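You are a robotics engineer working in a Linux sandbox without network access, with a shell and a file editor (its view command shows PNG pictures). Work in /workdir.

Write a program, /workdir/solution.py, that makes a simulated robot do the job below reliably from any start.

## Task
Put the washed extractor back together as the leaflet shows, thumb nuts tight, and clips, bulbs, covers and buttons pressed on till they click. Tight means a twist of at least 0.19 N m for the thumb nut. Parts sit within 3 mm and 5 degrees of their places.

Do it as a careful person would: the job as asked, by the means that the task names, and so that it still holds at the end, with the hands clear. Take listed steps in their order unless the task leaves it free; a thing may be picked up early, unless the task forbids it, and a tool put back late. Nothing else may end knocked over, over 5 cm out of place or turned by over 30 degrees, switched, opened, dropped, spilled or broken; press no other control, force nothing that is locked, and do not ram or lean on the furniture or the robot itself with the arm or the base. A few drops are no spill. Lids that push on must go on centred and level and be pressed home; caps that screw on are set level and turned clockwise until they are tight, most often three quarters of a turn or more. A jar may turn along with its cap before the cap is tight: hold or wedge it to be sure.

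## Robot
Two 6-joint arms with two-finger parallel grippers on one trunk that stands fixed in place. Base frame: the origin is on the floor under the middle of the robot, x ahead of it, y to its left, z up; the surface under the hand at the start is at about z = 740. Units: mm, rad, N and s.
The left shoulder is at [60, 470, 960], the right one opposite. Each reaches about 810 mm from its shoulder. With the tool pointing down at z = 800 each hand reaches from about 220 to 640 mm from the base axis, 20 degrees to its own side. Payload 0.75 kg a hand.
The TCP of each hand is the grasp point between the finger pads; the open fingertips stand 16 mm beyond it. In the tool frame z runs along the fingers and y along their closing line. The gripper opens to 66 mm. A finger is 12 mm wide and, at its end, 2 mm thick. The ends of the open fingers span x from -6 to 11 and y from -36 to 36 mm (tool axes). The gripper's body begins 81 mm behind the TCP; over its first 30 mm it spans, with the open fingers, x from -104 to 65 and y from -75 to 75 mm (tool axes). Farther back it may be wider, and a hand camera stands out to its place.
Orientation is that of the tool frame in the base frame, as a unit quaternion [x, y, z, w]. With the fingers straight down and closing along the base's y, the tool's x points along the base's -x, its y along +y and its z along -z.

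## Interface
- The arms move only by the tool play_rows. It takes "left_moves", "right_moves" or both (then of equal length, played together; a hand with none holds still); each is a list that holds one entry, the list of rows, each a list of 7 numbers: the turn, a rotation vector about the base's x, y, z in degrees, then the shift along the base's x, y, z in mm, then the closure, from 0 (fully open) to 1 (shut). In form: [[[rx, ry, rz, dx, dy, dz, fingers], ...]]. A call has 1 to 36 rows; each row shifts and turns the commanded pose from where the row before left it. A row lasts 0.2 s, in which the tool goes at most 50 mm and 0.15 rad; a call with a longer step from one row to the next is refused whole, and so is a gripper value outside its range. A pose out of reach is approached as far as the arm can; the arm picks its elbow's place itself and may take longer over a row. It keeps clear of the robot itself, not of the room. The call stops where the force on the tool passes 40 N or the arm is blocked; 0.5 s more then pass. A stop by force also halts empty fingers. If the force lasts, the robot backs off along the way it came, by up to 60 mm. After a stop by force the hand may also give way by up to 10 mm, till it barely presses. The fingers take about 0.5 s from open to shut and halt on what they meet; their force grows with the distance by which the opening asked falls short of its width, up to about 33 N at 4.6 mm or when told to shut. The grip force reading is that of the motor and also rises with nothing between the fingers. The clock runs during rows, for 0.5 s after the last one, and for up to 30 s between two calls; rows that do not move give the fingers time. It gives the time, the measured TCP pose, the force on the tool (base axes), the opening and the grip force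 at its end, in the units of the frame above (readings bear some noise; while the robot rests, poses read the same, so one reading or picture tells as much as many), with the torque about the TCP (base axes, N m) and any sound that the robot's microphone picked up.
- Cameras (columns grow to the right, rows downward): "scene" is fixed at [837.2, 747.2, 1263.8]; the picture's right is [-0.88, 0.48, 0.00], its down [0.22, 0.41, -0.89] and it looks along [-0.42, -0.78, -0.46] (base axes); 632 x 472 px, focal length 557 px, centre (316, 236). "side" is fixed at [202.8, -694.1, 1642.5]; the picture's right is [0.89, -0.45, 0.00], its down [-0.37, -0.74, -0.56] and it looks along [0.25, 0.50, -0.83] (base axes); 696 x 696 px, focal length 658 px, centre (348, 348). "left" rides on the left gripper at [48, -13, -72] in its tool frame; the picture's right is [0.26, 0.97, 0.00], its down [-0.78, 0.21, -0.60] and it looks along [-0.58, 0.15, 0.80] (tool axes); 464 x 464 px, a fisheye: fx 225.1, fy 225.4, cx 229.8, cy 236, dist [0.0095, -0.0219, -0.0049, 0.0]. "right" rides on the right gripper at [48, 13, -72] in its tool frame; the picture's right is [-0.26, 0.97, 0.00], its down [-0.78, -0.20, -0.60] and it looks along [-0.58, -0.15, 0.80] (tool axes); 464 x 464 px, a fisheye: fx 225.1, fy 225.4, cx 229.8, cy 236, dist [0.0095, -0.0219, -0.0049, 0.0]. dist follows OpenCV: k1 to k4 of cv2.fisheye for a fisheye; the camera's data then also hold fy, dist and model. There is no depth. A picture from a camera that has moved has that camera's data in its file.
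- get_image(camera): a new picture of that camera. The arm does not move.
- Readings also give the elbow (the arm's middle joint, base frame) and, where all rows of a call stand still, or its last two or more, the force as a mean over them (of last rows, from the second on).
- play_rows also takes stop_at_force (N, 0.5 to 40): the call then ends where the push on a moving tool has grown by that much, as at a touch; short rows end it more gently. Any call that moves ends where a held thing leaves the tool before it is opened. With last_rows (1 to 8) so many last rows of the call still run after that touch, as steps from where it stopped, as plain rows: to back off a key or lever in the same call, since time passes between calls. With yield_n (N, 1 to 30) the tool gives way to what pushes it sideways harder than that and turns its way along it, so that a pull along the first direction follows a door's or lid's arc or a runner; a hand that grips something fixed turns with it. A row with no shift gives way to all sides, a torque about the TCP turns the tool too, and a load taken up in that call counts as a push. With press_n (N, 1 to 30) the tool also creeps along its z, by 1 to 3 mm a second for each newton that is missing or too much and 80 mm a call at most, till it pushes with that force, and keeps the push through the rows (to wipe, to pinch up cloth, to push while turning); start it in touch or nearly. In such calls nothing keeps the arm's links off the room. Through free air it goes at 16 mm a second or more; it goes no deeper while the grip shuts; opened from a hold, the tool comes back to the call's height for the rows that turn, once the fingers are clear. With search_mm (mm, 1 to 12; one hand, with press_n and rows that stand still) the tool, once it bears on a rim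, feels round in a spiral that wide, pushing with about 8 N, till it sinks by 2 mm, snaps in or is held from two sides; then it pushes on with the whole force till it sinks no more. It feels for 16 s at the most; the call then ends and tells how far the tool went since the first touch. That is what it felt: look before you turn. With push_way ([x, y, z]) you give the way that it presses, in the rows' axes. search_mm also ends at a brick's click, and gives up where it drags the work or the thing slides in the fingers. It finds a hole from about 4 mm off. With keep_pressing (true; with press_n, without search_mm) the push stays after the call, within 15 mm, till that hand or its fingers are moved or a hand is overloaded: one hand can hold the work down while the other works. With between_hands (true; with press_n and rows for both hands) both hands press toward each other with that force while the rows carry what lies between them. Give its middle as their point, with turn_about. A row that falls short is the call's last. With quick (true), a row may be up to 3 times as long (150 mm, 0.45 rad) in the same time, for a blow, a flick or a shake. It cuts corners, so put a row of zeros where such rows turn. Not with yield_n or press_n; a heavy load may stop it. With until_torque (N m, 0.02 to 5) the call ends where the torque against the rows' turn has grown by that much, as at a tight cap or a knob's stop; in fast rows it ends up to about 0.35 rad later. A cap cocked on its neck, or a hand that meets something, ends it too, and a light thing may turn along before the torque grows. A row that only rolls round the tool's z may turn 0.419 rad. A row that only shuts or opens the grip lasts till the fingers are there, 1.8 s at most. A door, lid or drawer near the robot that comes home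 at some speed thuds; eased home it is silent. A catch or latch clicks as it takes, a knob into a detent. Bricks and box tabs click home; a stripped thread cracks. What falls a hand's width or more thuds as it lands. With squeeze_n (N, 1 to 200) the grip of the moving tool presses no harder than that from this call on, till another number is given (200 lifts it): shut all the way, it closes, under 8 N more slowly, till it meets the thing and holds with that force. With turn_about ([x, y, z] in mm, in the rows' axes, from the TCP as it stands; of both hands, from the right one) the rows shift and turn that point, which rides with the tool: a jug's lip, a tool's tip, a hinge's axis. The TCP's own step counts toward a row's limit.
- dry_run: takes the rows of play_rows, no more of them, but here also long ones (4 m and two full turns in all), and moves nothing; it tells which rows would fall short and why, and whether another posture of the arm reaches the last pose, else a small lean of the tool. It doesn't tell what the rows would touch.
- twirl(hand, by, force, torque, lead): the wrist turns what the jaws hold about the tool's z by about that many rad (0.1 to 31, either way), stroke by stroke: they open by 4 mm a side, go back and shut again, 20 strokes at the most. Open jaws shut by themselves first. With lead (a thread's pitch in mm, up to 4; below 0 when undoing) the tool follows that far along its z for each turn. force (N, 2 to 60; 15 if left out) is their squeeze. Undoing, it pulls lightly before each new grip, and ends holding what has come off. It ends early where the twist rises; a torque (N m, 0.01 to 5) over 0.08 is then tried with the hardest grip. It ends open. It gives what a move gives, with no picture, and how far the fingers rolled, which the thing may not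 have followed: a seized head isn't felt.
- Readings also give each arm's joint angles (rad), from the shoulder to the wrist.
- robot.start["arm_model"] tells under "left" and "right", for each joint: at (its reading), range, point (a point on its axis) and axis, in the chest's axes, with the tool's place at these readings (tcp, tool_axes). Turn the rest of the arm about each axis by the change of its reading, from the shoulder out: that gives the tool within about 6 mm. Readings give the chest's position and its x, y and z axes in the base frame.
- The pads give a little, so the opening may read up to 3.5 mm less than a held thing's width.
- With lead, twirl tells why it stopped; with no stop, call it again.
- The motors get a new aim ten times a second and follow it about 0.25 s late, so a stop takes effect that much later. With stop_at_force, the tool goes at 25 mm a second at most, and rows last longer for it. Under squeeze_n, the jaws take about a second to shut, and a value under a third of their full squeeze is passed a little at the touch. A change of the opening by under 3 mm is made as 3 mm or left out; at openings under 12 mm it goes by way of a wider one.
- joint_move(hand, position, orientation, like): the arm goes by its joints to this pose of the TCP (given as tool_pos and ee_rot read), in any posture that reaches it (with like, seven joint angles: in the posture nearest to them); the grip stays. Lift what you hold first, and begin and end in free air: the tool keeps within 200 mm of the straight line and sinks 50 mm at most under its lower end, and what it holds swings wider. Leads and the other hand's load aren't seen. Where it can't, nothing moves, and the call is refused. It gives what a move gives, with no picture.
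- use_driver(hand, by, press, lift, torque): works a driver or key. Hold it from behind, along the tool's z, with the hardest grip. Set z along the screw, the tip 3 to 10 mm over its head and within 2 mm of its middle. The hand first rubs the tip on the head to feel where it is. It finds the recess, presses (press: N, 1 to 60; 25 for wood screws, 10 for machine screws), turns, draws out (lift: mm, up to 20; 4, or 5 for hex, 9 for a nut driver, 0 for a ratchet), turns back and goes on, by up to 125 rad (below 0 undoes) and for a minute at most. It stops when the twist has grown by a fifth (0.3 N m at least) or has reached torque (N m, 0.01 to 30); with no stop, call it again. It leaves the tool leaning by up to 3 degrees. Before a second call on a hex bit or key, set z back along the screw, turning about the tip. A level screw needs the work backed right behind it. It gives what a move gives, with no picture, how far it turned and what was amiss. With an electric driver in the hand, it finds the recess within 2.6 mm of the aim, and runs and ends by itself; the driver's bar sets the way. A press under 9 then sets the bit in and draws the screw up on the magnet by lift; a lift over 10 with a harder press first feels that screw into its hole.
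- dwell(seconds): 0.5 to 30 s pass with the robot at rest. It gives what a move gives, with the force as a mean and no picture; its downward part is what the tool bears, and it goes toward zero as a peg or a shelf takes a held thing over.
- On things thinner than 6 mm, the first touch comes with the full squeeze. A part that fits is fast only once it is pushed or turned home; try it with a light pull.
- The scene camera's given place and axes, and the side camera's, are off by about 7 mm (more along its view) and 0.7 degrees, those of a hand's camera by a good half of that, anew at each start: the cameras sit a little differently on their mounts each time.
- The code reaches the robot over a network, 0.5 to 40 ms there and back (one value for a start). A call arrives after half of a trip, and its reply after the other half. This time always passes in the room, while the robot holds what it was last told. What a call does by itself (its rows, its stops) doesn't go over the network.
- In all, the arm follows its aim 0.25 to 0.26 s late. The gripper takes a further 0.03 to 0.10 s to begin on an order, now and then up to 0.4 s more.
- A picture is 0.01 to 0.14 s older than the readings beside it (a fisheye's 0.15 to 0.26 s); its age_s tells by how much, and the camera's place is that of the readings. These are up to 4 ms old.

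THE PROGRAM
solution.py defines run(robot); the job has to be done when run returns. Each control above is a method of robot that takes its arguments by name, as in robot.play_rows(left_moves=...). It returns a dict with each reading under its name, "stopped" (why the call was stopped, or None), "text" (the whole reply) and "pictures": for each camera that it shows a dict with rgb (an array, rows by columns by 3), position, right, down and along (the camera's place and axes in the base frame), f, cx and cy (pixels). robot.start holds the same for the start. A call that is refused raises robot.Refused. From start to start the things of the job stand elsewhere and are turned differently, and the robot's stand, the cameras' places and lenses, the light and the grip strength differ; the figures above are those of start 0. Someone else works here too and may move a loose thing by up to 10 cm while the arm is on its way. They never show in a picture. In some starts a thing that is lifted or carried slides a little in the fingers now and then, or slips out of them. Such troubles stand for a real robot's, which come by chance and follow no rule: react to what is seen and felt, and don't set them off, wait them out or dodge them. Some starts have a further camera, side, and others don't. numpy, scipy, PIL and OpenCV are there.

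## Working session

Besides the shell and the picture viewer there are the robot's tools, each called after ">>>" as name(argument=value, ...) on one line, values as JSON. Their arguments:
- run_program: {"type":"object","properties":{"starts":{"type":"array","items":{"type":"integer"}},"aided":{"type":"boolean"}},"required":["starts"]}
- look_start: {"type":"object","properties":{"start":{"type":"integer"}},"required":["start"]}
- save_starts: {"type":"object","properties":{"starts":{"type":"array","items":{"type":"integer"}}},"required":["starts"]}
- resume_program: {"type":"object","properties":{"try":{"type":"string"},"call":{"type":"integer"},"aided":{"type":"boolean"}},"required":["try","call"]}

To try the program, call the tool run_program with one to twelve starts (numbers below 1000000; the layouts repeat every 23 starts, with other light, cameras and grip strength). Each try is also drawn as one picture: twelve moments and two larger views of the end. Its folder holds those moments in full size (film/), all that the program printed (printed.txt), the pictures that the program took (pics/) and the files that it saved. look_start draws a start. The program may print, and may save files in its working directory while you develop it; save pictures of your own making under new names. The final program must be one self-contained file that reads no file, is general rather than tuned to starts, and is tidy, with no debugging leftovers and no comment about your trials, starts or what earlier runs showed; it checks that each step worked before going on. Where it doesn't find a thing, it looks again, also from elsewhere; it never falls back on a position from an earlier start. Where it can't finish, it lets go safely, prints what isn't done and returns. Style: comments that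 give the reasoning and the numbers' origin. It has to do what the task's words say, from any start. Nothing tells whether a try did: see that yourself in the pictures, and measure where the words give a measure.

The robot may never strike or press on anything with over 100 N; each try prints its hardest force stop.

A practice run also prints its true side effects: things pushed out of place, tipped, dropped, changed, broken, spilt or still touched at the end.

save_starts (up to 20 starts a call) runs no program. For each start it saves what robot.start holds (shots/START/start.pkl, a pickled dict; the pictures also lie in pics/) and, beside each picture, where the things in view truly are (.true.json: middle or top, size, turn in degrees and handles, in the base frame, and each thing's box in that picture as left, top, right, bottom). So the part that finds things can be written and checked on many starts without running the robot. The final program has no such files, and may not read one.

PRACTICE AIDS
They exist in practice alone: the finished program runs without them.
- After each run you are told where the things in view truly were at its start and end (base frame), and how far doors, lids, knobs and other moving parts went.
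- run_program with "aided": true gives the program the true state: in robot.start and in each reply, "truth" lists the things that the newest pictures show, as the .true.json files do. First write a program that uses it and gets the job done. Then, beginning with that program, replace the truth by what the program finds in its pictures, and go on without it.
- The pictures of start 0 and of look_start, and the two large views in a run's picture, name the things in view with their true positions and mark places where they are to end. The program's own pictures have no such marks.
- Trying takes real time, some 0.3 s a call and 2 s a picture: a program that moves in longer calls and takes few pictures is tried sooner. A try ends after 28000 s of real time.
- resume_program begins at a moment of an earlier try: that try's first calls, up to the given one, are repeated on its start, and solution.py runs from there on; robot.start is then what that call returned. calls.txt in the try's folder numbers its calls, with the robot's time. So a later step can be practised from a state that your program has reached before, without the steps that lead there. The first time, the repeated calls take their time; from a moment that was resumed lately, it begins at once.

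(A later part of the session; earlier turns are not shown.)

```bash
cd /workdir && cat src/90_job.py src/73_fallen.py
```

```text
# ----------------------------------------------------------------------------------------------
# The job
# ----------------------------------------------------------------------------------------------

CRUISE = TABLE + BODY_HEIGHT + 62  # over the lamp covers, with room for the arm's sag
NO_LOAD = np.zeros((0, 3))


def route(arm, goal, points, obstacles):
    """Up, across over everything and down again; nearer to the shoulder if the leaflet is in the way."""
    def lifted(T, back=0):
        T = shifted(T, -back * toward(arm.kin.bearing(T[:3, 3])))
        return arm.within_reach(raised(T, max(0, CRUISE - apply(T, points)[:, 2].min())), 2)

    def upright(T):
        return lifted(pose(tool_axes(heading_of(T), 0), arm.kin.shoulder + arm.kin.wrist(T) - arm.kin.hand * UP))

    best, start = None, arm.pose
    for straighten, back in itertools.product((False, True), (0, 50, 110, 180)):
        ends = [lifted(start, back), lifted(goal, back)]
        stops = [lifted(start), ends[0], *map(upright, ends[:2 * straighten]), ends[1], lifted(goal)]
        across = [lifted(T) for A, B in zip(stops, stops[1:]) if norm(gap(A, B)) > 0.01 for T in arm.kin.swing(A, B)]
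        flaws = sum((arm.kin.solve(T)[4] < 10 * DEG) + (obstacles.room(apply(T, points), 12) < 0) for T in across)
        if best is None or flaws < best[0]:
            best = flaws, arm.kin.straight(start, stops[0], 35) + across + arm.kin.straight(stops[-1], goal, 35)
        if not flaws:
            break
    return best[1]


class Job:
    def __init__(self, robot):
        self.robot, self.scene = robot, None
        self.arms = [Arm(robot, name) for name in ("left", "right")]
        self.to_do = [list(seats) for seats in STEPS]
        self.home = None  # where the body stood at first
        self.search_from = None  # where to begin looking for a part that has gone missing

    # ---- moving about

    def go(self, arm, goal, load=NO_LOAD, skip=None):
        points = np.vstack([hand_cloud(max(round(arm.width), 30))[0], load])
        for _ in range(3):
            if arm.follow(route(arm, arm.within_reach(goal, 0), points, self.scene.obstacles(skip))):
                return

    def stand_clear(self, arms):
        for arm in arms:
            if not arm.parked:
                self.go(arm, arm.parking)

    def travel(self, arm, goal, load=NO_LOAD, skip=None):
        """Only one arm is over the work at a time."""
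        self.stand_clear(other for other in self.arms if other is not arm)
        self.go(arm, goal, load, skip)

    # ---- looking

    def look_round(self):
        body = locate_body(self.arms, self.robot)
        if body is None:
            raise GiveUp("the extractor isn't to be seen")
        pictures, body = survey(self.arms, body)
        leaflet = find_leaflet(pictures, body)
        things = [(BODY, body), (LEAFLET, leaflet)]
        parts = pool([s for picture in pictures for s in look_at_all(picture, COUNTS, things)], COUNTS)
        self.scene = Scene(body, leaflet, Ground(pictures, things + [(p.kind.solids, p.pose) for p in parts]), parts)
        self.home = self.search_from = body[:3, 3]

    def see_body(self, picture, things):
        """The body's pose in a picture, or None. It may have been pushed along, so the scene follows."""
        scene = self.scene
        fit = fit_body(picture, scene.body, [3] * 3 + [0.4 * DEG] * 3, (7, 4, 3, 2, 2), things)
        for guesses in (lambda: [scene.body], lambda: [pose(T[:3, :3], [*T[:2, 3], scene.body[2, 3]]) for T in body_guesses(picture)]):
            if fit.support < 0.55:
                wide = search_body(picture, guesses(), things)
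                fit = wide if wide.support > max(0.55, fit.support + 0.15) and wide.count > 0.5 * fit.count else fit
        off = gap(scene.body, fit.pose) * [1, 1, 0, 0, 0, 1]
        note(None, None, "body", sup=fit.support, n=fit.count, off=gap(scene.body, fit.pose))
        if fit.support < 0.5:
            return None
        scene.body = scene.body @ small(off * (1 if norm(off) > 6 else 0.5))  # a few mm may be this arm's own error
        return fit.pose

    def look_down(self, spot, arm=None):
        """A picture from over a spot, by the nearer arm unless one is named."""
        arm = arm or min(self.arms, key=lambda arm: norm(spot - arm.kin.shoulder))
        arm.preset(FULL_OPENING)
        tilt = np.interp(norm((spot - arm.kin.shoulder)[:2]), (500, 700), (0, 25)) * DEG
        self.travel(arm, arm.within_reach(pose(tool_axes(arm.kin.bearing(spot), tilt), spot)))
        return arm.look()

    def find_body(self, first):
        """After a slide: look at the body from well over it, with one arm and if need be the other."""
        for arm, height in itertools.product(sorted(self.arms, key=lambda arm: arm is not first), (100, 170)):
            picture = self.look_down(self.scene.body[:3, 3] + [-30, 0, height], arm)
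            if any(self.see_body(picture, self.scene.covers()) is not None for _ in range(2)):
                note(arm, picture, "found", None, self.scene.body)
                return
        raise GiveUp("the extractor isn't to be seen")

    def lose(self, part, place, how):
        self.scene.loose.remove(part)
        self.search_from = place
        raise Setback(f"the {part.kind.name} {how}")

    def search(self):
        """Look for missing parts from spot to spot, first where one was lost."""
        scene = self.scene
        centre, self.search_from = self.home if self.search_from is None else self.search_from, None
        spots = sorted(level_grid((330, -560), (640, 561), TABLE + 150, 140).reshape(-1, 3), key=lambda p: norm((p - centre)[:2]))
        for spot in [np.array([*centre[:2], TABLE + 150])] + spots:
            if not scene.missing():
                return
            picture = self.look_down(spot)
            found = pool(look_at_all(picture, scene.missing(), scene.things()), scene.missing(), scene.loose)
            note(None, picture, "search", found and (found[0].kind, found[0].pose), found=[(s.kind.name, s.pose[:3, 3].round().tolist(), round(float(s.merit), 2)) for s in found])
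            scene.loose += found

    # ---- working

    def advance(self, seats):
        """One move toward filling these seats."""
        scene, kind = self.scene, seats[0].kind
        if self.search_from is not None or kind in scene.missing():
            self.search()
        chosen = choose(scene, self.arms, seats)
        if cost_of(chosen and chosen[1]) > 150 and self.pull_nearer():
            return
        if cost_of(chosen and chosen[1]) > 200:
            chosen = make_room(scene, self.arms, seats, cost_of(chosen and chosen[1])) or chosen
        if not chosen:
            if kind not in scene.missing() and self.push_back():  # the pulled body may be what hems the part in
                return
            raise GiveUp(f"no {kind.name} is in sight and in reach")
        self.carry_out(*chosen)
        if chosen[1].seat:
            seats.remove(chosen[1].seat)

    def carry_out(self, part, move):
        note(move.arm, None, "MOVE", (part.kind, None), at=part.pose[:3, 3], tilts=np.array([tilt_of(move.pick.tool), tilt_of(move.place.tool)]), cost=move.cost, to="seat" if move.seat else move.goal[:3, 3])
        carry = Carry(self, part, move)
        carry.pick()
        if not move.seat:
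            return carry.set_down(move.place.tool, move.goal, move.place.opening)
        if not carry.insert():
            carry.set_down(carry.taken_at, part.pose, move.pick.opening)
            raise Setback(f"the {part.kind.name} doesn't go in")
        self.make_fast(carry)
        self.scene.loose.remove(part)
        self.scene.fitted.append(Sighting(part.kind, move.seat.at(move.seat.depth), 1.0))

    def make_fast(self, carry):
        """Press home or tighten a part that is in its seat. One that doesn't get fast is taken
        again, and put in anew unless it merely has to be pressed from a better side."""
        part, seat, clicks = carry.part, carry.seat, carry.kind in CLICKING
        for attempt in range(4):
            if attempt:
                carry = self.take_again(part, seat)
                if attempt > clicks:
                    carry.arm.failed.append(carry.move.pick.tool)
                    if not carry.insert():
                        carry.lower(seat.rest)
            if clicks:
                carry.press_home()
            carry.let_go(carry.move.place.opening)
            height = carry.inspect(seat.rest)
            part.pose = self.scene.body @ seat.at(seat.rest)
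            sits = carry.clicked if clicks else height is not None and height < seat.rest + 9
            if sits and (part.kind is not NUT or self.screw_down(part, seat)):
                return
        raise GiveUp(f"the {part.kind.name} doesn't get fast")

    def take_again(self, part, seat):
        move = grip_in_place(self.scene, self.arms, part.kind, seat)
        if not move:
            raise GiveUp(f"the {part.kind.name} can't be taken again")
        note(move.arm, None, "AGAIN", tilt=tilt_of(move.pick.tool))
        carry = Carry(self, part, move)
        carry.arm.sounds = ""
        carry.take_in_place(seat.rest)
        return carry

    def screw_down(self, nut, seat):
        """Tighten a nut; tells whether it has taken the thread."""
        z = seat.rest
        for _ in range(3):
            sweep = best_sweep(self.scene, self.arms, nut, seat)
            if not sweep:
                break
            note(sweep.arm, None, "SWEEP", tilt=sweep.tilt, by=sweep.high - sweep.low, cost=sweep.cost)
            screwing = Screwing(self, nut, sweep, seat, z)
            if screwing.tighten():
                return True
            if screwing.turned > 3 and screwing.z > seat.rest - 1.5:
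                return False
            z = screwing.z
        raise GiveUp("a thumb nut doesn't get tight")

    def slide_body(self, shift):
        """Put aside what stands in the body's way and slide it along; tells whether that could be done."""
        scene = self.scene
        if not grip_in_place(scene, self.arms, GUARD, GUARD_SEAT, shift):
            return False
        for part in in_lane(scene.loose, scene.body, shift):
            aside = put_aside(scene, self.arms, part, [(BODY, T) for T in lane(scene.body, 1.15 * shift)])
            if not aside:
                return False
            self.carry_out(part, aside)
        note(None, None, "SLIDE", shift=shift)
        guard = next(part for part in scene.fitted if part.kind is GUARD)
        Pulling(self, guard, grip_in_place(scene, self.arms, GUARD, GUARD_SEAT, shift)).slide(shift)
        note(None, None, "slid", off=scene.body[:3, 3] - self.home, yaw=yaw_of(scene.body) / DEG)
        return True

    def pull_nearer(self):
        """Once a nut holds the guard, the body can be pulled by its knob; tells whether it was."""
        if sum(part.kind is NUT for part in self.scene.fitted) < 2:
            return False
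        shift = way_to_pull(self.scene, self.arms, self.to_do)
        return shift is not None and self.slide_body(shift)

    def push_back(self):
        """Slide the body to where it stood; tells whether it was slid. It may end 50 mm from
        there, and half of that is left as a margin."""
        way = (self.home - self.scene.body[:3, 3]) * [1, 1, 0]
        return norm(way) > 25 and self.slide_body(way * (1 - 6 / norm(way)))

    def tidy_up(self):
        for _ in range(5):
            try:
                if not self.push_back():
                    break
            except Setback as reason:
                print("trying again:", reason)
        if norm(self.home - self.scene.body[:3, 3]) > 45:
            raise GiveUp("the extractor isn't back in its place")

    def fill(self, seats):
        for _ in range(8 + 4 * len(seats)):
            try:
                self.advance(seats)
            except Setback as reason:
                print("trying again:", reason)
                note(None, None, "SETBACK", why=reason)
            if not seats:
                return
        raise GiveUp(f"too many setbacks with the {seats[0].kind.name}")


def run(robot):
    job = Job(robot)
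    try:
        job.look_round()
        for seats in job.to_do:
            job.fill(seats)
        job.tidy_up()
        print("the extractor is together")
    except GiveUp as reason:
        print(f"stopped: {reason}; not done:", ", ".join(seat.kind.name for seats in job.to_do for seat in seats))
    if job.scene:
        job.stand_clear(job.arms)
# ----------------------------------------------------------------------------------------------
# Parts that have fallen: they may lie on the body or in it, on their side, or lean on something
# ----------------------------------------------------------------------------------------------

# Where a part looks as `resemblance` asks, and what of it hides that.
PATCHES = {GREASE: ([Box(35.5, 50.5, 3, 5)], GREASE.solids[1:]), GUARD: (GUARD.solids[:1] + GUARD.solids[2:], GUARD.solids[1:2]), BULB: (BULB.toned, BULB.plain)}
MESHED = (GUARD, GREASE, CHARCOAL, IMPELLER)


def resemblance(picture, kind):
    """For each pixel, from -1 to 1: whether it looks like the part. A grey part is told by its
    mesh or its bars, which a closing and an opening wipe out, while they leave plain edges alone."""
    colour = (np.exp(picture.logs) - 15).clip(1) / picture.cast
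    dark = (2.5 * (2.1 - colour.mean(2) / picture.black)).clip(-1, 1)
    if kind in (GUARD, GREASE):
        size, least = (7, 0.09) if kind is GREASE else (13, 0.17)
        light, (disc, wider) = np.log(picture.raw.mean(2, dtype=np.float32) + 15), (cv2.getStructuringElement(cv2.MORPH_ELLIPSE, (n, n)) for n in (size, size + 4))
        ripple = cv2.morphologyEx(light, cv2.MORPH_CLOSE, disc) - cv2.morphologyEx(light, cv2.MORPH_OPEN, disc)
        ripple = cv2.morphologyEx(cv2.blur(ripple, (3, 3)), cv2.MORPH_OPEN, wider)
        return np.minimum(3 * np.log(ripple / least + 1e-6), 1 if kind is GUARD else -dark).clip(-1, 1)
    off = np.linalg.norm(300 * colour / colour.sum(2, keepdims=True) - kind.colour, axis=2) / (7 + 0.2 * norm(kind.colour - 100))
    return np.minimum(dark, 4 - off).clip(-1) if kind.tone is DARK else (2 * (1.7 - off)).clip(-1, 1)


def lookalikes(scene, kind):
    """The known things that could be taken for the part."""
    marks = [Cylinder(14, -1, 1, *place) for colour, place in DISCS.items() if BUTTONS[colour].tone is kind.tone]
    marks += [Cylinder(18, 0, 9, *place) for place in SOCKETS if kind.tone is DARK or kind is GUARD]
    stands = [(STAND, pose(p=spot)) for spot in scene.ground.stands if kind.tone is DARK]
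    return [(marks, scene.body), *stands] + [(other.solids, T) for other, T in scene.parts() if other.tone is kind.tone or kind in (GUARD, GREASE) and other in MESHED]


class Relief:
    """How high all that is known reaches, over each spot of the table."""
    STEP, CORNER, CEILING = 2.0, np.array([180, -800]), TABLE + 300

    def __init__(self, scene):
        grid, obstacles = level_grid(self.CORNER, (900, 800), self.CEILING, self.STEP), scene.obstacles()
        P = grid.reshape(-1, 3)
        top = np.full(len(P), TABLE)
        for T in scene.ground.trays:
            top[TRAY.beside(apply(inverse(T), P)) < 0] += TRAY_FLOOR
        for (solids, hollows, back), low, high in zip(obstacles.things, obstacles.low, obstacles.high):
            near = np.flatnonzero(((P > low - 1) & (P < high + 1))[:, :2].all(1))
            own = apply(back, P[near])
            fall = np.min([np.where(np.less(*ends), ends[0], np.inf) for ends in (passage(s, own, 0 * own - back[:3, 2]) for s in solids)], 0)
            for hollow in hollows:
                fall = np.where(hollow.beside(own) < 0, np.maximum(fall, own[:, 2] - hollow.low), fall)
            top[near] = np.maximum(top[near], self.CEILING - fall)
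        self.top = top.reshape(grid.shape[:2])

    def at(self, P):
        column, row = np.moveaxis(np.round((P[..., :2] - self.CORNER) / self.STEP).astype(int), -1, 0)
        return self.top[row.clip(0, self.top.shape[0] - 1), column.clip(0, self.top.shape[1] - 1)]

    def met_by(self, eye, rays):
        """Where rays from the eye come down."""
        P = eye + rays * (TABLE - eye[2]) / rays[:, 2:]
        for z in np.arange(TABLE + 1, TABLE + 110, 1.5):
            higher = eye + rays * (z - eye[2]) / rays[:, 2:]
            under = self.at(higher) > z
            P[under] = higher[under]
        return P


class Traces:
    """Every other pixel of a picture: where its ray comes down, and how it votes on whether it
    shows the part. What can't be told from the part has no vote."""

    def __init__(self, picture, kind, scene, relief):
        uv = np.stack(np.meshgrid(*(np.arange(0, n, 2) for n in picture.raw.shape[1::-1])), -1)
        self.eye, rays = picture.pose[:3, 3], picture.ray(uv) @ picture.pose[:3, :3].T
        counts = (picture.free[::2, ::2] > 0) & (rays[..., 2] < -0.45)
        self.ends = np.zeros(rays.shape)
        self.ends[counts] = P = relief.met_by(self.eye, rays[counts])
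        on_table = (P[:, 0] > scene.ground.front - 25) & (relief.at(P) < TABLE + 100) & picture.unhidden(P + 3 * rays[counts], [(LEAFLET, scene.leaflet)])
        doubtful = np.zeros(counts.shape, np.uint8)
        doubtful[counts] = ~picture.unhidden(P + 30 * rays[counts], lookalikes(scene, kind))
        counts[counts] = on_table
        self.votes = counts * resemblance(picture, kind)[::2, ::2]
        self.votes[(cv2.dilate(doubtful, np.ones((5, 5))) > 0) & (self.votes > 0)] = 0
        self.areas = (2 / picture.focal[0] * np.linalg.norm(self.ends - self.eye, axis=2)) ** 2  # of each, square to its ray

    def blots(self, kind):
        """The middles of the patches that may be the part, the likeliest first."""
        size = 3 if kind.radius < 25 else 5
        count, labels = cv2.connectedComponents(cv2.morphologyEx((self.votes > 0.3).astype(np.uint8), cv2.MORPH_OPEN, np.ones((size, size))))
        shares = np.bincount(labels.ravel(), self.areas.ravel(), count) / (2.2 * kind.radius ** 2)
        likely = sorted((i for i in range(1, count) if 0.2 < shares[i] < 6), key=lambda i: abs(np.log(shares[i])))
        return [np.median(self.ends[labels == i], 0) for i in likely]

    def near(self, place, span):
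        """Some hundred rays that pass a place: their ends, the eye, and their votes by the area they stand for."""
        rays = self.ends - self.eye
        passing = np.linalg.norm(np.cross(place - self.eye, rays), axis=2) < span * np.linalg.norm(rays, axis=2)
        every = int(np.sqrt(passing.sum() / 700)) + 1
        chosen = (passing & (self.votes != 0))[::every, ::every]
        ends, votes = self.ends[::every, ::every][chosen], self.votes[::every, ::every][chosen]
        return ends, 0 * ends + self.eye, votes * every ** 2 * self.areas[passing].mean() if passing.any() else votes


def match_outline(kind, traces, relief, place, base):
    """The resting pose near a place, leaning from a base turn, that covers most of the votes for
    the part and fewest of those against it. Found by breeding from the best of a crowd."""
    random, span = np.random.default_rng(0), kind.radius
    ends, eyes, votes = (np.concatenate(x) for x in zip(*(some.near(place, 1.5 * span + 12) for some in traces)))
    patch, blank = PATCHES.get(kind, (kind.solids, []))
    points = (np.vstack([footprint(kind) * [0.94, 0.94, 1], kind.rims[kind.rims[:, 2] > 0, :3][::4] * [0.94, 0.94, 1]]) - kind.height / 2 * UP) @ base.T

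    def poses(crowd):
        R = (Rotation.from_rotvec(crowd[:, 2:] * [1, 1, 0]) * Rotation.from_rotvec(crowd[:, 2:] * UP)).as_matrix()
        middle = place * [1, 1, 0] + crowd[:, :3] * [1, 1, 0]
        P = points @ R.transpose(0, 2, 1)
        middle[:, 2] = (relief.at(P + middle[:, None]) - P[..., 2]).max(1)
        return R @ base, middle

    def scores(crowd):
        R, middle = poses(crowd)
        P, E = (((X - middle[:, None]) @ R + kind.height / 2 * UP).reshape(-1, 3) for X in (ends, eyes))
        covered = (hidden(patch, P, E) & ~hidden(blank, P, E)).reshape(len(crowd), -1)
        toppling = middle[:, 2] - poses(crowd * [1, 1, 0, 0, 1])[1][:, 2]  # level, it would lie so much lower
        return covered @ votes / (2.2 * span ** 2 * len(traces)) - 0.01 * toppling.clip(0) - 0.15 * np.hypot(*crowd[:, 2:4].T)

    spread = np.array([0.35 * span + 4, 0.35 * span + 4, 0.3, 0.3, 1.5])
    crowd = random.normal(0, spread, (500, 5))
    worth = scores(crowd)
    for share in np.geomspace(0.6, 0.03, 22):
        kept = np.argsort(-worth)[:int(12 + 50 * share)]
        young = crowd[random.choice(kept, 120)] + random.normal(0, share * spread * [1, 1, 1, 1, 0.4], (120, 5))
        young = young[np.hypot(*young[:, 2:4].T) < 48 * DEG]
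        crowd, worth = np.vstack([crowd[kept], young]), np.r_[worth[kept], scores(young)]
    (R,), (middle,) = poses(crowd[[worth.argmax()]])
    return pose(R, middle - kind.height / 2 * R[:, 2]), worth.max()
```

```bash
cd /workdir && cat src/65_scene.py src/70_plan.py
```

```text
# ----------------------------------------------------------------------------------------------
# What stands where
# ----------------------------------------------------------------------------------------------

LEAFLET = [Box(40, 200, 0, 308, x=40)]  # leaning back by 26 degrees, with its prop behind it
TRAY = Box(173, 118, 0, 14, corner=10)
TRAY_HOLLOW = Box(170, 115, 0, 99, corner=7)
STAND = [Cylinder(14, 0, 9)]  # each tray has one, fixed near the rim that faces the body
HOLES = [Cylinder(54.4, -36, 99, *FAN), Box(31.8, 18.9, -18, 99, *POCKET)] + [Box(36, 57, -33, 99, *well) for well in WELLS]
FITTINGS = ([Cylinder(3, 0, 14, *p) for p in STUDS] + [Cylinder(3, 0, 11, *p) for p in (*PEGS, *DISCS.values())]
            + [Cylinder(r, 0, h, *p) for p in SOCKETS for r, h in ((10.5, 9), (17.5, 4))])


def find_leaflet(pictures, body):
    """Its foot is a light line against its own shadow, some way behind the body."""
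    x, y, yaw = (a.reshape(-1, 1, 1) for a in np.meshgrid(np.arange(150, 330, 4), np.arange(-80, 81, 40), np.arange(-24, 25, 2) * DEG))
    back = np.concatenate([np.cos(yaw), np.sin(yaw), 0 * yaw], 2)
    foot = np.concatenate([body[0, 3] + x, body[1, 3] + y, TABLE + 0 * x], 2)
    P = (foot + np.linspace(-195, 195, 14)[:, None] * np.cross(UP, back)).reshape(-1, 3)
    step, total, count = 4 * np.repeat(back[:, 0], 14, 0), np.zeros(len(P)), np.zeros(len(P))
    for picture in pictures:
        if norm(picture.pose[:2, 3] - body[:2, 3]) < 250:
            pale, shown = np.log(picture.pale() + 15), picture.sees(P, [(BODY, body)])
            behind, before = (picture.sample(pale, picture.pixels(P + s * step)) for s in (1, -1))
            total, count = total + shown * np.clip(behind - before, -0.2, 0.2), count + shown
    best = (total / (count + 1)).reshape(-1, 14).sum(1).argmax()
    return pose(rot_z(yaw[best, 0, 0]) @ rot_y(26 * DEG), foot[best, 0])


def fit_tray(pictures, guess, things):
    """The mean of its poses in the pictures taken over it, each weighed by what it tells."""
    information, pull = np.eye(6), np.zeros(6)
    for picture in pictures:
        if norm(picture.pose[:2, 3] - guess[:2, 3]) < 250:
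            E = outline([TRAY], [], apply(inverse(guess), picture.pose[:3, 3]))
            edges = [(E[picture.unhidden(apply(guess, E[:, :3]), things)], TEAL)]
            fit = Fit(picture, guess, lambda T: edges, (12, 8, 5, 3, 2), guess, [10, 10, 1.5, 0.3 * DEG, 0.3 * DEG, 3 * DEG])
            if fit.support > 0.6:
                information, pull = information + fit.information, pull + fit.information @ gap(guess, fit.pose)
    return guess @ small(np.linalg.solve(information, pull) * [1, 1, 0, 0, 0, 1])


class Ground:
    """The table seen from above, each spot from the picture that shows it best: the trays, the
    small stands on them, and where it is flat."""
    STEP = 4.0

    def __init__(self, pictures, things):
        self.grid = level_grid((180, -760), (860, 760), TABLE + TRAY_FLOOR, self.STEP)
        P = self.grid.reshape(-1, 3)
        blur, colour = np.full(len(P), np.inf), np.zeros((len(P), 3), np.float32)
        for picture in pictures:
            d = picture.pose[:3, 3] - P
            own = (d * d).sum(1) / d[:, 2]
            better = np.flatnonzero(own < blur)
            better = better[picture.sees(P[better], things)]
            blur[better], colour[better] = own[better], picture.sample(picture.raw, picture.pixels(P[better])) / picture.cast
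        red, green, blue = cv2.split(cv2.blur(colour.reshape(self.grid.shape), (2, 2)) + 1)
        teal = (green > 1.11 * red) & (np.abs(blue / green - 1.03) < 0.1) & (green > 60)
        grey = (np.abs(red / green - 1) < 0.06) & (np.abs(blue / green - 1) < 0.09) & (green > 60)
        self.trays = []
        for border in cv2.findContours(cv2.morphologyEx(teal.astype(np.uint8), cv2.MORPH_OPEN, np.ones((2, 2))), cv2.RETR_EXTERNAL, cv2.CHAIN_APPROX_SIMPLE)[0]:
            middle, size, turn = cv2.minAreaRect(border)
            if np.all(np.abs(np.sort(size)[::-1] * self.STEP / 2 - TRAY.half) < 30):
                guess = pose(rot_z((turn + 90 * (size[0] < size[1])) * DEG), [*(P[0, :2] + np.array(middle) * self.STEP), TABLE])
                self.trays.append(fit_tray(pictures, guess, things))
        corners = np.vstack([apply(T, TRAY.rim(0)[:, :3]) for T in self.trays] or [P])
        covered = (grey | teal)[np.abs(self.grid[:, 0, 1]) < 450].mean(0) > 0.5
        # The room's floor can be grey too, but the trays stand at most 35 mm from the table's edge.
        self.front = max(self.grid[0, np.argmax(covered), 0], corners[:, 0].min() - 35)
        on_table = (P[:, 0] > self.front + 10) & (P[:, 1] > corners[:, 1].min()) & (P[:, 1] < corners[:, 1].max())
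        floor = np.where(grey.ravel() & on_table, TABLE, np.nan)
        for T in self.trays:
            off = TRAY.beside(apply(inverse(T), P))
            floor[off < 8] = np.nan
            floor[off < -8] = TABLE + TRAY_FLOOR
        self.floor = floor.reshape(teal.shape)
        self.stands = [apply(T, (-49 * np.sign(T[0, 0]), -88 * np.sign(T[0, 0] * T[1, 3]), TRAY_FLOOR)) for T in self.trays]

    def floor_at(self, P):
        column, row = np.round((P[:, :2] - self.grid[0, 0, :2]) / self.STEP).astype(int).T
        return self.floor[row.clip(0, self.floor.shape[0] - 1), column.clip(0, self.floor.shape[1] - 1)]


def look_at_all(picture, kinds, things):
    """Sightings in the middle of a picture, their merits lowered where they are far or seen aslant."""
    eye, ray = picture.pose[:3, 3], picture.pose[:3, :3] @ picture.ray((232, 140))
    sightings = detect(picture, kinds, eye + ray * (TABLE - eye[2]) / min(ray[2], -0.6), 260, things)
    for sighting in sightings:
        d = eye - sighting.middle
        sighting.merit *= min(1, 300 / norm(d)) * min(1, 1.2 * d[2] / norm(d))
    return sightings


def overlap(a, b):
    """Whether two sightings claim the same room."""
    big, little = sorted((a, b), key=lambda s: -s.kind.radius)
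    inner = apply(inverse(big.pose), little.middle[None])
    return distance(big.kind.solids[:1], inner * [1, 1, 0] + big.kind.solids[0].high * UP)[0] < 0.6 * little.kind.radius


def pool(sightings, wanted, known=()):
    """The likeliest parts, so many of each kind. A sighting gains by others that agree with it."""
    def worth(sighting):
        same = sorted((s.merit for s in sightings if s.kind is sighting.kind and norm(s.middle - sighting.middle) < 7), reverse=True)
        return sighting.merit + 0.15 * sum(same[:3]) + 0.15 * (sighting.kind.radius > 40)

    found = []
    for sighting in sorted((s for s in sightings if s.merit > 0.4), key=worth, reverse=True):
        if sum(s.kind is sighting.kind for s in found) < wanted.get(sighting.kind, 0) and not any(overlap(sighting, s) for s in (*found, *known)):
            found.append(sighting)
    return found


# ----------------------------------------------------------------------------------------------
# Grips, and the room that they need
# ----------------------------------------------------------------------------------------------

TILTS = (0, 8, 15, 21, 27, 32, 36, 40, 44, 48, 52, -10, -20, -28, -35)
STEEP = (40, 45, 50, 55, 60, -40, -45)  # a lying bulb is stood up by leaning the hand the other way
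BULB_GRIP = 18.5  # the pads' middle over its foot
ALL_ROUND = range(0, 360, 15)
# How a standing part is gripped: the lowest fingertip's height over its foot, and the width
# between the pads for each heading of the hand in the part's frame.
TAB = {90: 8, 270: 8, 0: 39, 180: 39}
GRIPS = {kind: (tip, width if isinstance(width, dict) else dict.fromkeys(ALL_ROUND, width)) for kind, tip, width in (
    (IMPELLER, 7, 22), (GUARD, 8, 22), (CHARCOAL, 12, TAB), (GREASE, 10, {90: 8, 270: 8, 0: 44, 180: 44}), (CUP, 22, {0: 33, 180: 33}),
    (NUT, 4, 24.6), (CLIP, 8, 15.6), (BULB, 14, 16), (COVER, 15, 43), *((b, 7, 20) for b in BUTTONS.values()))}
HOLLOWS = {IMPELLER: [Cylinder(41, 3, 99)]}
ROBOT_BASE = [Box(180, 700, 0, 880)]  # the hand is kept out of this by the arm's own control


def edge_points(corners, pairs, step):
    return np.vstack([np.linspace(corners[a], corners[b], int(norm(corners[a] - corners[b]) / step) + 2) for a, b in pairs])


def box_points(low, high, step):
    axes = [np.linspace(a, b, int((b - a) / step) + 2) for a, b in zip(low, high)]
    return np.stack(np.meshgrid(*axes), -1).reshape(-1, 3)


# A finger is a wedge. The side that its own camera can't see is as thick as the other one.
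FAR_SIDE = np.array([(-0.8, 0, 16), (-0.8, 2, 16), (-23, 5, -30), (-22, 20, -30), (-31, 9, -62), (-31, 24, -62)])
FINGER_POINTS = np.vstack([edge_points(BLADE, ((0, 1), (2, 3), (1, 6), (2, 5), (5, 8)), 6), KNUCKLE,
                           edge_points(FAR_SIDE, ((0, 2), (1, 3), (2, 3), (2, 4), (3, 5)), 6)])
# The gripper's body fills its given bounds only as a cross: the rail, a housing, the camera.
HAND_POINTS = np.vstack([box_points((-24, -75, -111), (24, 75, -77), 14), box_points((-104, -24, -130), (-45, 24, -91), 14),
                         *(np.linspace((x, -25, z), (x, 25, z), 7) for x, z in ((45, -75), (56, -68), (66, -77), (58, -90)))])


@functools.cache
def hand_cloud(opening):
    """Points on the gripper, and the room that each should have: more the farther it is from the tips."""
    points = np.vstack([*both_fingers(FINGER_POINTS, opening), HAND_POINTS])
    return points, 1.5 + 0.04 * np.linalg.norm(points - [4, 0, 16], axis=1).clip(0, 100) * (points[:, 2] < 8)


def tilt_of(T):
    """In degrees; above 0 the camera is on the hand's lower side."""
    return np.degrees(np.arctan2(-T[..., 2, 0], -T[..., 2, 2]))


@functools.cache
def grasp(kind, heading, tilt):
    """The tool's pose in the frame of a standing part."""
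    R = tool_axes(heading * DEG, tilt * DEG)
    drop = -((BLADE[:2] - PAD) @ R[2]).min()
    return pose(R, (GRIPS[kind][0] + drop if kind is not BULB else BULB_GRIP) * UP - R @ PAD)


@dataclasses.dataclass
class Grip:
    """A tool pose on a part. Two grips have the same key if the part sits alike in the fingers.
    Askew, the pads turn the part as they close; lift is how far over its place it is let go."""
    key: object
    tool: np.ndarray
    width: float
    cost: float = 0.0
    askew: float = 0.0
    lift: float = 0.0
    opening: float = None


@functools.cache
def standing_grips(kind, lifts):
    """Every way to have a standing part in the hand, in its frame."""
    out = []
    for (heading, width), lift in itertools.product(GRIPS[kind][1].items(), lifts):
        ends = kind in (CHARCOAL, GREASE) and heading % 180 == 0  # a tab's ends give a poor hold on its turn
        for tilt in TILTS if kind is not BULB else {*TILTS, *STEEP}:
            out.append(Grip((tilt, heading % 180) if kind.period else tilt, raised(grasp(kind, heading, tilt), lift), width, 12 * ends + lift, lift=lift))
    return out


@functools.cache
def lying_grips(kind, picking):
    """Every way to have a lying part in the hand, in a level frame at its foot with x toward its
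    top. Only a square hold by its sides serves to stand it up; any other can bring it nearer."""
    def grip(key, heading, tilt, along, width, askew):
        R = tool_axes((heading + askew) * DEG, tilt * DEG)
        return Grip(key, pose(R, (along, 0, 0) - R @ PAD), width, 1.5 * abs(askew) + 15 * (width > 2 * kind.radius), askew * DEG)

    out = []
    for askew in (0, 15, -15, 30, -30, 45, -45) if picking else (0,):
        for heading, tilt in itertools.product((0, 180), TILTS):
            out.append(grip((tilt, heading), heading, tilt, BULB_GRIP, 2 * kind.radius, askew))
            out += [grip((tilt, heading + 90), heading + 90, tilt, kind.height / 2, kind.height, askew)] if abs(askew) < 20 else []
        out += [grip(key, 180 * (key < 0), key - 90 * np.sign(key), BULB_GRIP, 2 * kind.radius, askew) for key in STEEP if abs(askew) < 20]
    return out


class Obstacles:
    """Things for the hand to keep clear of: each its solids, the hollows in them and its pose."""

    def __init__(self, things):
        self.things = [(solids, hollows, inverse(T)) for solids, hollows, T in things]
        corners = [apply(T, bounds(tuple(solids))) for solids, _, T in things]
        self.low, self.high = np.array([c.min(0) for c in corners]), np.array([c.max(0) for c in corners])

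    def room(self, P, wanted, cap=0.0):
        """How much more room than wanted the tightest of the points has, up to a cap; any value
        below zero if it has less."""
        wanted, columns = np.broadcast_to(wanted, len(P)), np.ascontiguousarray(P.T)
        least = min(cap, 3 * (columns[2] - TABLE - wanted).min() + 2)
        low, high = self.low - wanted.max() - cap, self.high + wanted.max() + cap
        for i in np.flatnonzero(((low < columns.max(1)) & (high > columns.min(1))).all(1)):
            near = ((columns > low[i, :, None]) & (columns < high[i, :, None])).all(0)
            if least >= 0 and near.any():
                solids, hollows, back = self.things[i]
                inside = apply(back, P[near])
                d = distance(solids, inside)
                least = min(least, ((np.maximum(d, -distance(hollows, inside)) if hollows else d) - wanted[near]).min())
        return least


@functools.cache
def bounds(solids):
    """The corners of a box round some solids."""
    P = np.vstack([s.rim(z)[:, :3] for s in solids for z in (s.low, s.high)])
    return np.array(list(itertools.product(*zip(P.min(0), P.max(0)))))


def strain(arm, tools):
    """What each of a stack of tool poses costs by the arm's posture, also 25 mm higher, and by what
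    went wrong near it; infinite if it can't be taken."""
    spare = np.minimum(arm.kin.spare(tools), arm.kin.spare(pose(p=25 * UP) @ tools))
    q, tilt = arm.kin.solve(tools).T / DEG, tilt_of(tools)
    grazing = np.maximum(0, tilt - 27) + 2 * np.maximum(0, tilt - 40)  # the camera then sees the work nearly edge on
    cost = (abs(tilt) + grazing + 0.6 * np.maximum(0, 40 - spare) + 6 * np.maximum(0, 10 - spare) + 0.04 * abs(q[5]) + 0.05 * abs(q[3])
            + 0.5 * np.maximum(0, 28 - q[4]))
    for failed in arm.failed:
        cost += 60 * (np.linalg.norm((tools - failed) * [64, 64, 64, 1], axis=(1, 2)) < 35)  # 35 mm or 22 degrees
    return np.where(spare < 0, np.inf, cost)


def tightness(obstacles, grip):
    """What a grip costs by what stands round it and over it, and the opening to come and go with."""
    width = grip.width / np.cos(grip.askew) + 14 * abs(np.tan(grip.askew))
    for play, share, cost in ((14, 1.0, 0), (8, 0.4, 60)):  # with a poorer margin where it has to be
        opening = min(FULL_OPENING, round(width + play))
        points, wanted = hand_cloud(opening)
        least = obstacles.room(apply(grip.tool, points), share * wanted, 8)
        if least >= 0:
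            least = obstacles.room(apply(raised(grip.tool, 30), points), share * wanted, least)
        if least >= 0:
            return cost + 3 * (8 - least), opening
    return np.inf, None


class Options:
    """An arm's grips on a part at one pose, by key. The costly check for room is made on demand."""

    def __init__(self, arm, kind, T, obstacles, picking=False, lifts=(0,), weight=1.0):
        self.obstacles, self.by_key, self.checked = obstacles, {}, {}
        if is_lying(T):
            grips, T = lying_grips(kind, picking), pose(rot_z(np.arctan2(T[1, 2], T[0, 2])), T[:3, 3])
        else:
            grips = standing_grips(kind, lifts)
        tools = T @ np.array([grip.tool for grip in grips])
        for grip, tool, cost in zip(grips, tools, strain(arm, tools)):
            if cost < np.inf:
                self.by_key.setdefault(grip.key, []).append(dataclasses.replace(grip, tool=tool, cost=weight * (grip.cost + cost)))
        self.rank()

    def rank(self):
        for some in self.by_key.values():
            some.sort(key=lambda grip: grip.cost)
        self.bound = {key: some[0].cost for key, some in self.by_key.items()}

    def best(self, key):
        if key not in self.checked:
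            best = None
            for grip in self.by_key[key]:
                if best and grip.cost >= best.cost:
                    break
                more, grip.opening = tightness(self.obstacles, grip)
                grip.cost += more
                best = cheapest([best, grip]) if grip.opening else best
            self.checked[key] = best
        return self.checked[key]

    def easiest(self):
        best = None
        for key in sorted(self.bound, key=self.bound.get):
            if not best or self.bound[key] < best.cost:
                best = cheapest([best, self.best(key)])
        return best


def cheapest(things):
    return min(filter(None, things), key=lambda thing: thing.cost, default=None)


def cost_of(thing):
    return thing.cost if thing else np.inf


def easiest(options):
    """The cost of the easiest of all arms' grips."""
    return cost_of(cheapest(own.easiest() for own in options.values()))
```

```bash
cd /workdir && cat src/72_planner.py; cat /tmp/fal.py; cat dev/drops.py
```

```text
# ----------------------------------------------------------------------------------------------
# Planning: which arm takes a part, with which grip, and where it is set down on the way
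# ----------------------------------------------------------------------------------------------

class Scene:
    """All that is known to stand on the table. Fitted parts have their poses in the body's frame."""

    def __init__(self, body, leaflet, ground, loose):
        self.body, self.leaflet, self.ground = body, leaflet, ground
        self.loose, self.fitted = loose, []

    def parts(self, skip=None):
        return ([(p.kind, p.pose) for p in self.loose if p is not skip]
                + [(p.kind, self.body @ p.pose) for p in self.fitted if p is not skip])

    def missing(self):
        counts = {kind: count - sum(k is kind for k, _ in self.parts()) for kind, count in COUNTS.items()}
        return {kind: count for kind, count in counts.items() if count > 0}

    def covers(self, skip=None):
        """What can hide the body from a camera."""
        return [(kind.solids, T) for kind, T in self.parts(skip)]

    def things(self, skip=None):
        """What can hide a part from a camera."""
        return [(BODY, self.body), (LEAFLET, self.leaflet)] + self.covers(skip)

    def floor(self, P):
        """The height of the flat surface under each point; NaN where none is known."""
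        own = apply(inverse(self.body), P * [1, 1, 0]) * [1, 1, 0]
        off = BODY[0].beside(own)
        return np.where(off > 2, self.ground.floor_at(P), np.where((off < -2) & (distance(OPENINGS, own) > 1), self.body[2, 3], np.nan))

    def flat_spots(self):
        """Places on the table, the trays and the body, there also right over the wells."""
        P = np.vstack([apply(self.body, np.c_[WELLS, (0, 0)]), level_grid((250, -600), (740, 600), 0, 10).reshape(-1, 3)])
        P[:, 2] = np.where(BODY[0].beside(apply(inverse(self.body), P)) < 0, self.body[2, 3], self.ground.floor_at(P))
        return P[np.isfinite(P[:, 2])]

    def bears(self, kind, spot, yaw):
        """Whether the part would stand firm there; a large one may bridge an opening of the body."""
        if kind.radius < 40:
            reach = 0.6 * kind.radius + 8 + 14 * (kind is BULB)  # a bulb may topple
            return bool(np.all(self.floor(spot + spread_out(reach, reach / 3, *np.eye(3)[:2])) == spot[2]))
        rim = 0.94 * kind.rims[kind.rims[:, 2] == 0, :3] @ rot_z(yaw).T
        rim = rim[self.floor(spot + rim) == spot[2]]
        return len(rim) > 0 and (rim @ circle(0, 0, 0, 1)[:, :3].T).max(0).min() > 15

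    def obstacles(self, skip=None, more=()):
        return Obstacles([(BODY, HOLES, self.body), (FITTINGS, [], self.body), (LEAFLET, [], self.leaflet), (ROBOT_BASE, [], pose())]
                         + [([TRAY], [TRAY_HOLLOW], T) for T in self.ground.trays] + [(STAND, [], pose(p=spot)) for spot in self.ground.stands]
                         + [(kind.solids, HOLLOWS.get(kind, []), T) for kind, T in (*self.parts(skip), *more)])


class Move:
    """One arm picks a part up and brings it to a goal: its seat, or a resting place on the way."""

    def __init__(self, arm, pick, place, goal, seat=None):
        self.arm, self.pick, self.place, self.goal, self.seat = arm, pick, place, goal, seat
        self.cost = pick.cost + place.cost


def match(arm, picks, places, goal):
    """The cheapest move with the same hold at both ends, or None."""
    best, bounds = None, {key: picks.bound[key] + places.bound[key] for key in picks.bound if key in places.bound}
    for key in sorted(bounds, key=bounds.get):
        if bounds[key] < cost_of(best) and picks.best(key) and places.best(key):
            best = cheapest([best, Move(arm, picks.best(key), places.best(key), goal)])
    return best


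@functools.cache
def footprint(kind):
    """Points all over a standing part's foot, close enough that no stud fits between them."""
    P = spread_out(kind.radius, 5, *np.eye(3)[:2])
    return np.vstack([P[np.min([solid.beside(P) for solid in kind.solids], 0) < 0], kind.rims[::2, :3]])


class Planner:
    """The moves that bring one part to one seat. Fitting it is finer work than picking it up, so
    the hand's posture counts double there. A lying part is stood up first."""
    DETOUR = 60  # what it costs to set a part down on the way

    def __init__(self, scene, arms, part, seat):
        self.scene, self.arms, self.part, self.kind, self.seat = scene, arms, part, part.kind, seat
        self.goal = scene.body @ seat.at(seat.depth)
        self.picks = {arm: Options(arm, self.kind, part.pose, scene.obstacles(), picking=True) for arm in arms}
        self.places = self.options_at(self.goal, lifts=seat.lifts, weight=2)
        self.direct = None if is_lying(part.pose) else self.match(self.picks, self.places, self.goal)
        if self.direct:
            self.direct.seat = seat
        self.estimate = min(cost_of(self.direct), easiest(self.picks) + easiest(self.places) + self.DETOUR + 40)
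        if is_lying(part.pose):  # it had better stay with the arm that is to fit it
            self.estimate = min(self.estimate, *(cost_of(self.picks[arm].easiest()) + cost_of(self.places[arm].easiest()) for arm in arms))

    def options_at(self, T, **how):
        obstacles = self.scene.obstacles(self.part, [(self.kind, T)])
        return {arm: Options(arm, self.kind, T, obstacles, **how) for arm in self.arms}

    def match(self, picks, places, goal):
        return cheapest(match(arm, picks[arm], places[arm], goal) for arm in self.arms)

    def move(self):
        """The first move, or None."""
        return self.direct if cost_of(self.direct) <= self.estimate else cheapest([self.direct, self.relayed()])

    def resting_places(self, upright, avoid):
        """Poses in which the part can wait, the likeliest to serve first."""
        kind, scene, out = self.kind, self.scene, []
        givers, takers = ([arm for arm in self.arms if cost_of(options[arm].easiest()) < easiest(options) + 60] for options in (self.picks, self.places))
        if not takers or not givers:
            return
        spots, obstacles = scene.flat_spots(), scene.obstacles(self.part)
        if avoid or is_lying(self.part.pose):
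            spots = spots[(spots[:, 2] < TABLE + 10) & (distance(BODY, apply(inverse(scene.body), spots)) > 30)]
        for solids, T in avoid:
            spots = spots[distance(solids, apply(inverse(T), spots)) > kind.radius + 30]
        far = sum(np.min([np.maximum(np.hypot(*(spots - arm.kin.shoulder)[:, :2].T), 540) for arm in arms], 0) ** 3
                  for arms in ((givers, takers) if upright else (givers,)))
        far = far + 2e4 * np.hypot(*(spots - self.goal[:3, 3])[:, :2].T) + 3e6 * np.maximum(scene.ground.front + 50 - spots[:, 0], 0)
        turns = range(0, 180, 15) if kind.period else (0,) if upright else range(0, 360, 45)
        for spot in spots[np.argsort(far)[:2500]]:
            if any(norm(spot - taken) < (22 if upright and kind is not BULB else 45) for taken in out):
                continue
            for yaw in np.array(turns) * DEG + yaw_of(scene.body):
                T = pose(rot_z(yaw), spot) if upright else lying(kind, spot, yaw, spot[2])
                P = apply(T, footprint(kind))
                P[:, 2] = np.maximum(P[:, 2], spot[2] + 6)
                if scene.bears(kind, spot, yaw) and obstacles.room(P, 5.5) >= 0:
                    out.append(spot)
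                    yield T

    def onward(self, T, there, anywhere):
        """What the rest of the way costs from a resting place, given the grips there."""
        if is_lying(T):
            upright = pose(p=apply(T, (self.kind.radius, 0, self.kind.height / 2)))
            return cost_of(self.match(there, self.options_at(upright), upright)) + 2 * self.DETOUR
        anywhere = anywhere or easiest(there) < easiest(self.picks) - 40
        further = easiest(there) + easiest(self.places) + 3 * self.DETOUR if anywhere else np.inf
        return min(cost_of(self.match(there, self.places, self.goal)), further)

    def relayed(self, avoid=()):
        """The move to the best resting place, which keeps clear of some things to avoid; or None.
        One more move has to bring the part home, unless it is stood up, put out of the way or
        brought within easier reach."""
        best, lies = None, is_lying(self.part.pose)
        can_stand = not lies or any(picks.best(key) for picks in self.picks.values() for key in STEEP if key in picks.bound)
        for upright in [True] * can_stand + [False] * lies:
            served = 0
            for T in itertools.islice(self.resting_places(upright, avoid), 200):
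                there = self.options_at(T)
                onward = self.onward(T, there, lies or avoid)
                first = onward < np.inf and self.match(self.picks, there, T)
                if first:
                    first.cost += onward + self.DETOUR
                    best, served = cheapest([best, first]), served + 1
                    if served > 15:
                        break
        return best


def share_out(scene, arms, seats):
    """The ways to share like parts out among their seats, each a list of plans; the cheapest first."""
    parts = [part for part in scene.loose if part.kind is seats[0].kind]
    plans = {(part, seat): Planner(scene, arms, part, seat) for part in parts for seat in seats}
    shares = [sorted((plans[pair] for pair in zip(some, order)), key=lambda plan: plan.estimate)
              for some in itertools.permutations(parts, min(len(parts), len(seats))) for order in itertools.permutations(seats)]
    return sorted(shares, key=lambda share: sum(min(plan.estimate, 999) for plan in share))


def choose(scene, arms, seats):
    """The part and the move to go on with, or None."""
    return next(((plan.part, plan.move) for share in share_out(scene, arms, seats) for plan in share if plan.move), None)


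def put_aside(scene, arms, part, avoid):
    """The move that takes a part away from some things, or None."""
    seat = min((seat for seats in STEPS for seat in seats if seat.kind is part.kind), key=lambda seat: norm(apply(scene.body, (*seat.place, 0)) - part.middle))
    return Planner(scene, arms, part, seat).relayed(avoid)


def make_room(scene, arms, seats, limit):
    """A small part and the move that puts it aside, if without such parts in the way these seats
    could be filled for less than the limit; or None."""
    trial = copy.copy(scene)
    trial.loose = [p for p in scene.loose if p.kind is seats[0].kind or p.kind.radius > 25]
    chosen = choose(trial, arms, seats)
    if chosen:
        part, move = chosen
        needed = np.vstack([apply(move.goal, footprint(part.kind))] + [apply(g.tool, hand_cloud(g.opening)[0]) for g in (move.pick, move.place)])
        blockers = [p for p in scene.loose if p not in trial.loose and distance(p.kind.solids, apply(inverse(p.pose), needed)).min() < 10]
        for blocker in blockers if move.cost + Planner.DETOUR * len(blockers) < limit else ():
            aside = put_aside(scene, arms, blocker, [([Cylinder(70, -99, 99)], T) for T in (part.pose, move.goal, move.pick.tool @ pose(p=-100 * UP))])
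            if aside:
                return blocker, aside
    return None


def grip_in_place(scene, arms, kind, seat, shift=None):
    """The easiest grip on a part in its seat, as a move that goes nowhere; or None. If the body is
    to be slid by it, it has to serve all along the way."""
    moves, T = [], scene.body @ seat.at(seat.depth)
    for arm in arms:
        options = Options(arm, kind, T, scene.obstacles(None, [(kind, T)]))
        for grip in (grip for some in options.by_key.values() for grip in some if shift is not None):
            way = shift / norm(shift)
            lever = abs(np.cross(T[:3, 3] - arm.kin.shoulder, way)[2])  # the waist stalls at 20 N on about 500 mm
            sideways = norm(np.cross(grip.tool[:3, 1], way))  # friction alone then holds the knob
            grip.cost = max(grip.cost, *strain(arm, np.array(lane(grip.tool, shift)))) + 1.5 * max(0, lever - 450) + 50 * sideways ** 2
        options.rank()
        grip = options.easiest()
        moves += [Move(arm, grip, grip, T, seat)] if cost_of(grip) < np.inf else []
    return cheapest(moves)


def lane(T, shift):
    """The poses of a thing as it is slid along."""
    return [shifted(T, share * shift) for share in np.linspace(0, 1, int(norm(shift) / 15) + 2)[1:]]


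def in_lane(parts, body, shift):
    """The parts that the body would run into, or come so near that the hand couldn't get at them."""
    def hindered(part):
        now, *later = (distance(BODY, apply(inverse(T) @ part.pose, part.kind.rims[:, :3])).min() for T in (body, *lane(body, shift)))
        return min(later) < 12 or later[-1] < min(45, now - 15)

    return list(filter(hindered, parts))


def way_to_pull(scene, arms, steps):
    """How far and which way to pull the body toward the robot, so that far seats come nearer and
    the hand gets at what lies behind it; None if the steps to come gain little by that."""
    plans = [plan for seats in steps if seats for plan in share_out(scene, arms, seats)[0]]
    hard = [plan for plan in plans if max(easiest(plan.picks), easiest(plan.places)) > 115]  # at the very end of the reach, or hemmed in

    def burden(trial):
        return sum(min((Planner(trial, arms, plan.part, plan.seat) if plan.part in trial.loose else plan).estimate, 500) for plan in hard)

    def leeway(T):
        return min((TRAY.beside(apply(inverse(tray) @ T, TOP_EDGES[:, :3])).min() for tray in scene.ground.trays), default=99)

    best, found = burden(scene) - 25, None
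    for length, heading in itertools.product(range(30, 106, 15), np.arange(150, 211, 7.5) * DEG):
        shift = (length + 10) * toward(heading)  # the pull may end short
        poses, trial = lane(scene.body, shift), copy.copy(scene)
        blockers = in_lane(scene.loose, scene.body, shift)
        trial.body, trial.loose = shifted(scene.body, length * toward(heading)), [p for p in scene.loose if p not in blockers]
        cost = 0.4 * length + 10 * len(blockers) + 2 * max(0, 20 - min(map(leeway, poses)))
        off_table = apply(poses[-1], BODY[0].rim(0)[:, :3])[:, 0].min() < max(225, scene.ground.front - 40)
        if cost < best and not off_table and min(map(leeway, poses)) > min(3, leeway(scene.body) - 2):
            cost += burden(trial)
            if cost < best:
                best, found = cost, shift
    return found


class Sweep:
    """The headings (degrees) between which an arm can turn a nut with one tilt of the hand."""
    OPENING = 36
    PLUMB = 1.08  # at this tilt the wrist stands over the nut, so that the last joint alone turns

    def __init__(self, arm, tilt, headings, cost):
        self.arm, self.tilt, self.high, self.low = arm, tilt, headings[-1], headings[0]
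        self.cost = cost + 3000 / (self.high - self.low)  # short strokes are many strokes


def sweeps(arm, tilt, ends, obstacles):
    """Every stretch of headings over which the hand can hold a nut at both ends of its way."""
    bearing, (points, wanted), run = arm.kin.bearing(ends[0][:3, 3]) / DEG, hand_cloud(Sweep.OPENING), []
    for heading in bearing + np.arange(-120, 121, 7.5):
        tools = np.array([pose(rot_z(heading * DEG), T[:3, 3]) @ grasp(NUT, 0, tilt) for T in ends])
        costs = strain(arm, tools)
        if max(costs) == np.inf or obstacles.room(apply(tools[-1], points), 0.7 * wanted) < 0:
            run = []
            continue
        run.append((heading, max(costs)))
        for first in range(len(run) - 4):
            yield Sweep(arm, tilt, [h for h, _ in run[first:]], max(cost for _, cost in run[first:]))


def best_sweep(scene, arms, nut, seat):
    ends, obstacles = [scene.body @ seat.at(z) for z in (seat.rest, seat.depth)], scene.obstacles(nut)
    return cheapest(sweep for arm in arms for tilt in (Sweep.PLUMB, *TILTS) if tilt > 0 for sweep in sweeps(arm, tilt, ends, obstacles))

import sys; sys.path.insert(0,'/workdir/dev')
from drops import *
from multiprocessing import Pool
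C=[r for r in cases() if r['truth'] and r['views'] and r['truth']['tilt']<60 and (r['truth']['tilt']>3 or r['truth']['centre'][2]-r['kind'].height/2>748)]
def one(i):
    r=C[i]; t=r['truth']; k=r['kind']; sc=r['scene']; t0=time.time(); rel=Relief(sc); t1=time.time()
    tr=[Traces(p,k,sc,rel) for p in [r['first']]+r['views']]; t2=time.time()
    B=tr[0].blots(k); d=[norm((b-t['centre'])[:2]) for b in B]
    s=f"{r['id']:6} {k.name[:8]:8} t{t['tilt']:<3} blots {np.round(d[:4])}"
    if not B or min(d)>60: return s,None
    b=B[int(np.argmin(d))]; ims=[]
    for use in (tr[:1],tr):
        T,w=match_outline(k,use,rel,b,np.eye(3)); s+=f" | w{w:.2f} d={fmt(apply(T,(0,0,k.height/2))-t['centre'])} t{np.degrees(np.arccos(T[2,2])):.0f}"
    p=r['views'][1]; q=copy.copy(p); q.raw=p.raw.copy()
    for E,_ in k.edges(p)(T):
        for u in p.pixels(apply(T,E[:,:3])): cv2.circle(q.raw,tuple(u.round().astype(int)),0,(255,0,0),-1)
    im=cv2.resize(crop(q,t['centre'],110 if k.radius>40 else 60),(230,230)); cv2.putText(im,r['id'],(2,14),0,.5,(0,0,255),1)
    return s+f" {t1-t0:.1f} {t2-t1:.1f} {time.time()-t2:.1f}s",im
with Pool(2) as P_: R=P_.map(one,range(len(C)))
print('\n'.join(s for s,_ in R)); mont([im for _,im in R if im is not None],'/workdir/v/m1.png',8,230)
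from harness import *
from mont_ import mont
def cases():
    out=[]
    for f in sorted(glob.glob('/workdir/runs/020_*/drops.pkl')):
        run=f.split('/')[-2]; n=min(int(os.path.basename(c)[:-4]) for c in glob.glob(f'/workdir/runs/{run}/ck/*.pkl'))
        for i,r in enumerate(pickle.load(open(f,'rb'))):
            job=restore(run,n); sc=job.scene; sc.loose=[Sighting(KINDS[k],T,1) for k,T in r['parts']]
            r.update(job=job,scene=sc,kind=KINDS[r['kind']],id=f'{run[9:]}.{i}'); out.append(r)
    return out
def crop(p,mid,half=75):
    u=p.pixels(np.array([mid]))[0].round().astype(int); im=np.pad(p.raw[...,::-1],((half,half),(half,half),(0,0)))
    u=u.clip(0,463); return im[u[1]:u[1]+2*half,u[0]:u[0]+2*half].copy()
if __name__=='__main__':
    C=cases(); ims=[]
    for r in C:
        t=r['truth']
        if t and r['views'] and (t['tilt']>3 or t['centre'][2]-r['kind'].height/2>748):
            im=cv2.resize(crop(r['views'][0],t['centre'],110 if r['kind'].radius>40 else 70),(230,230),interpolation=cv2.INTER_CUBIC)
            cv2.putText(im,f"{r['id']} {r['kind'].name[:6]} t{t['tilt']:.0f} z{t['centre'][2]:.0f}",(2,14),0,.45,(0,0,255),1); ims.append(im)
    print(len(C),len(ims)); print(C[0]['truth']); mont(ims,'/workdir/v/m1.png',8,230)
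```

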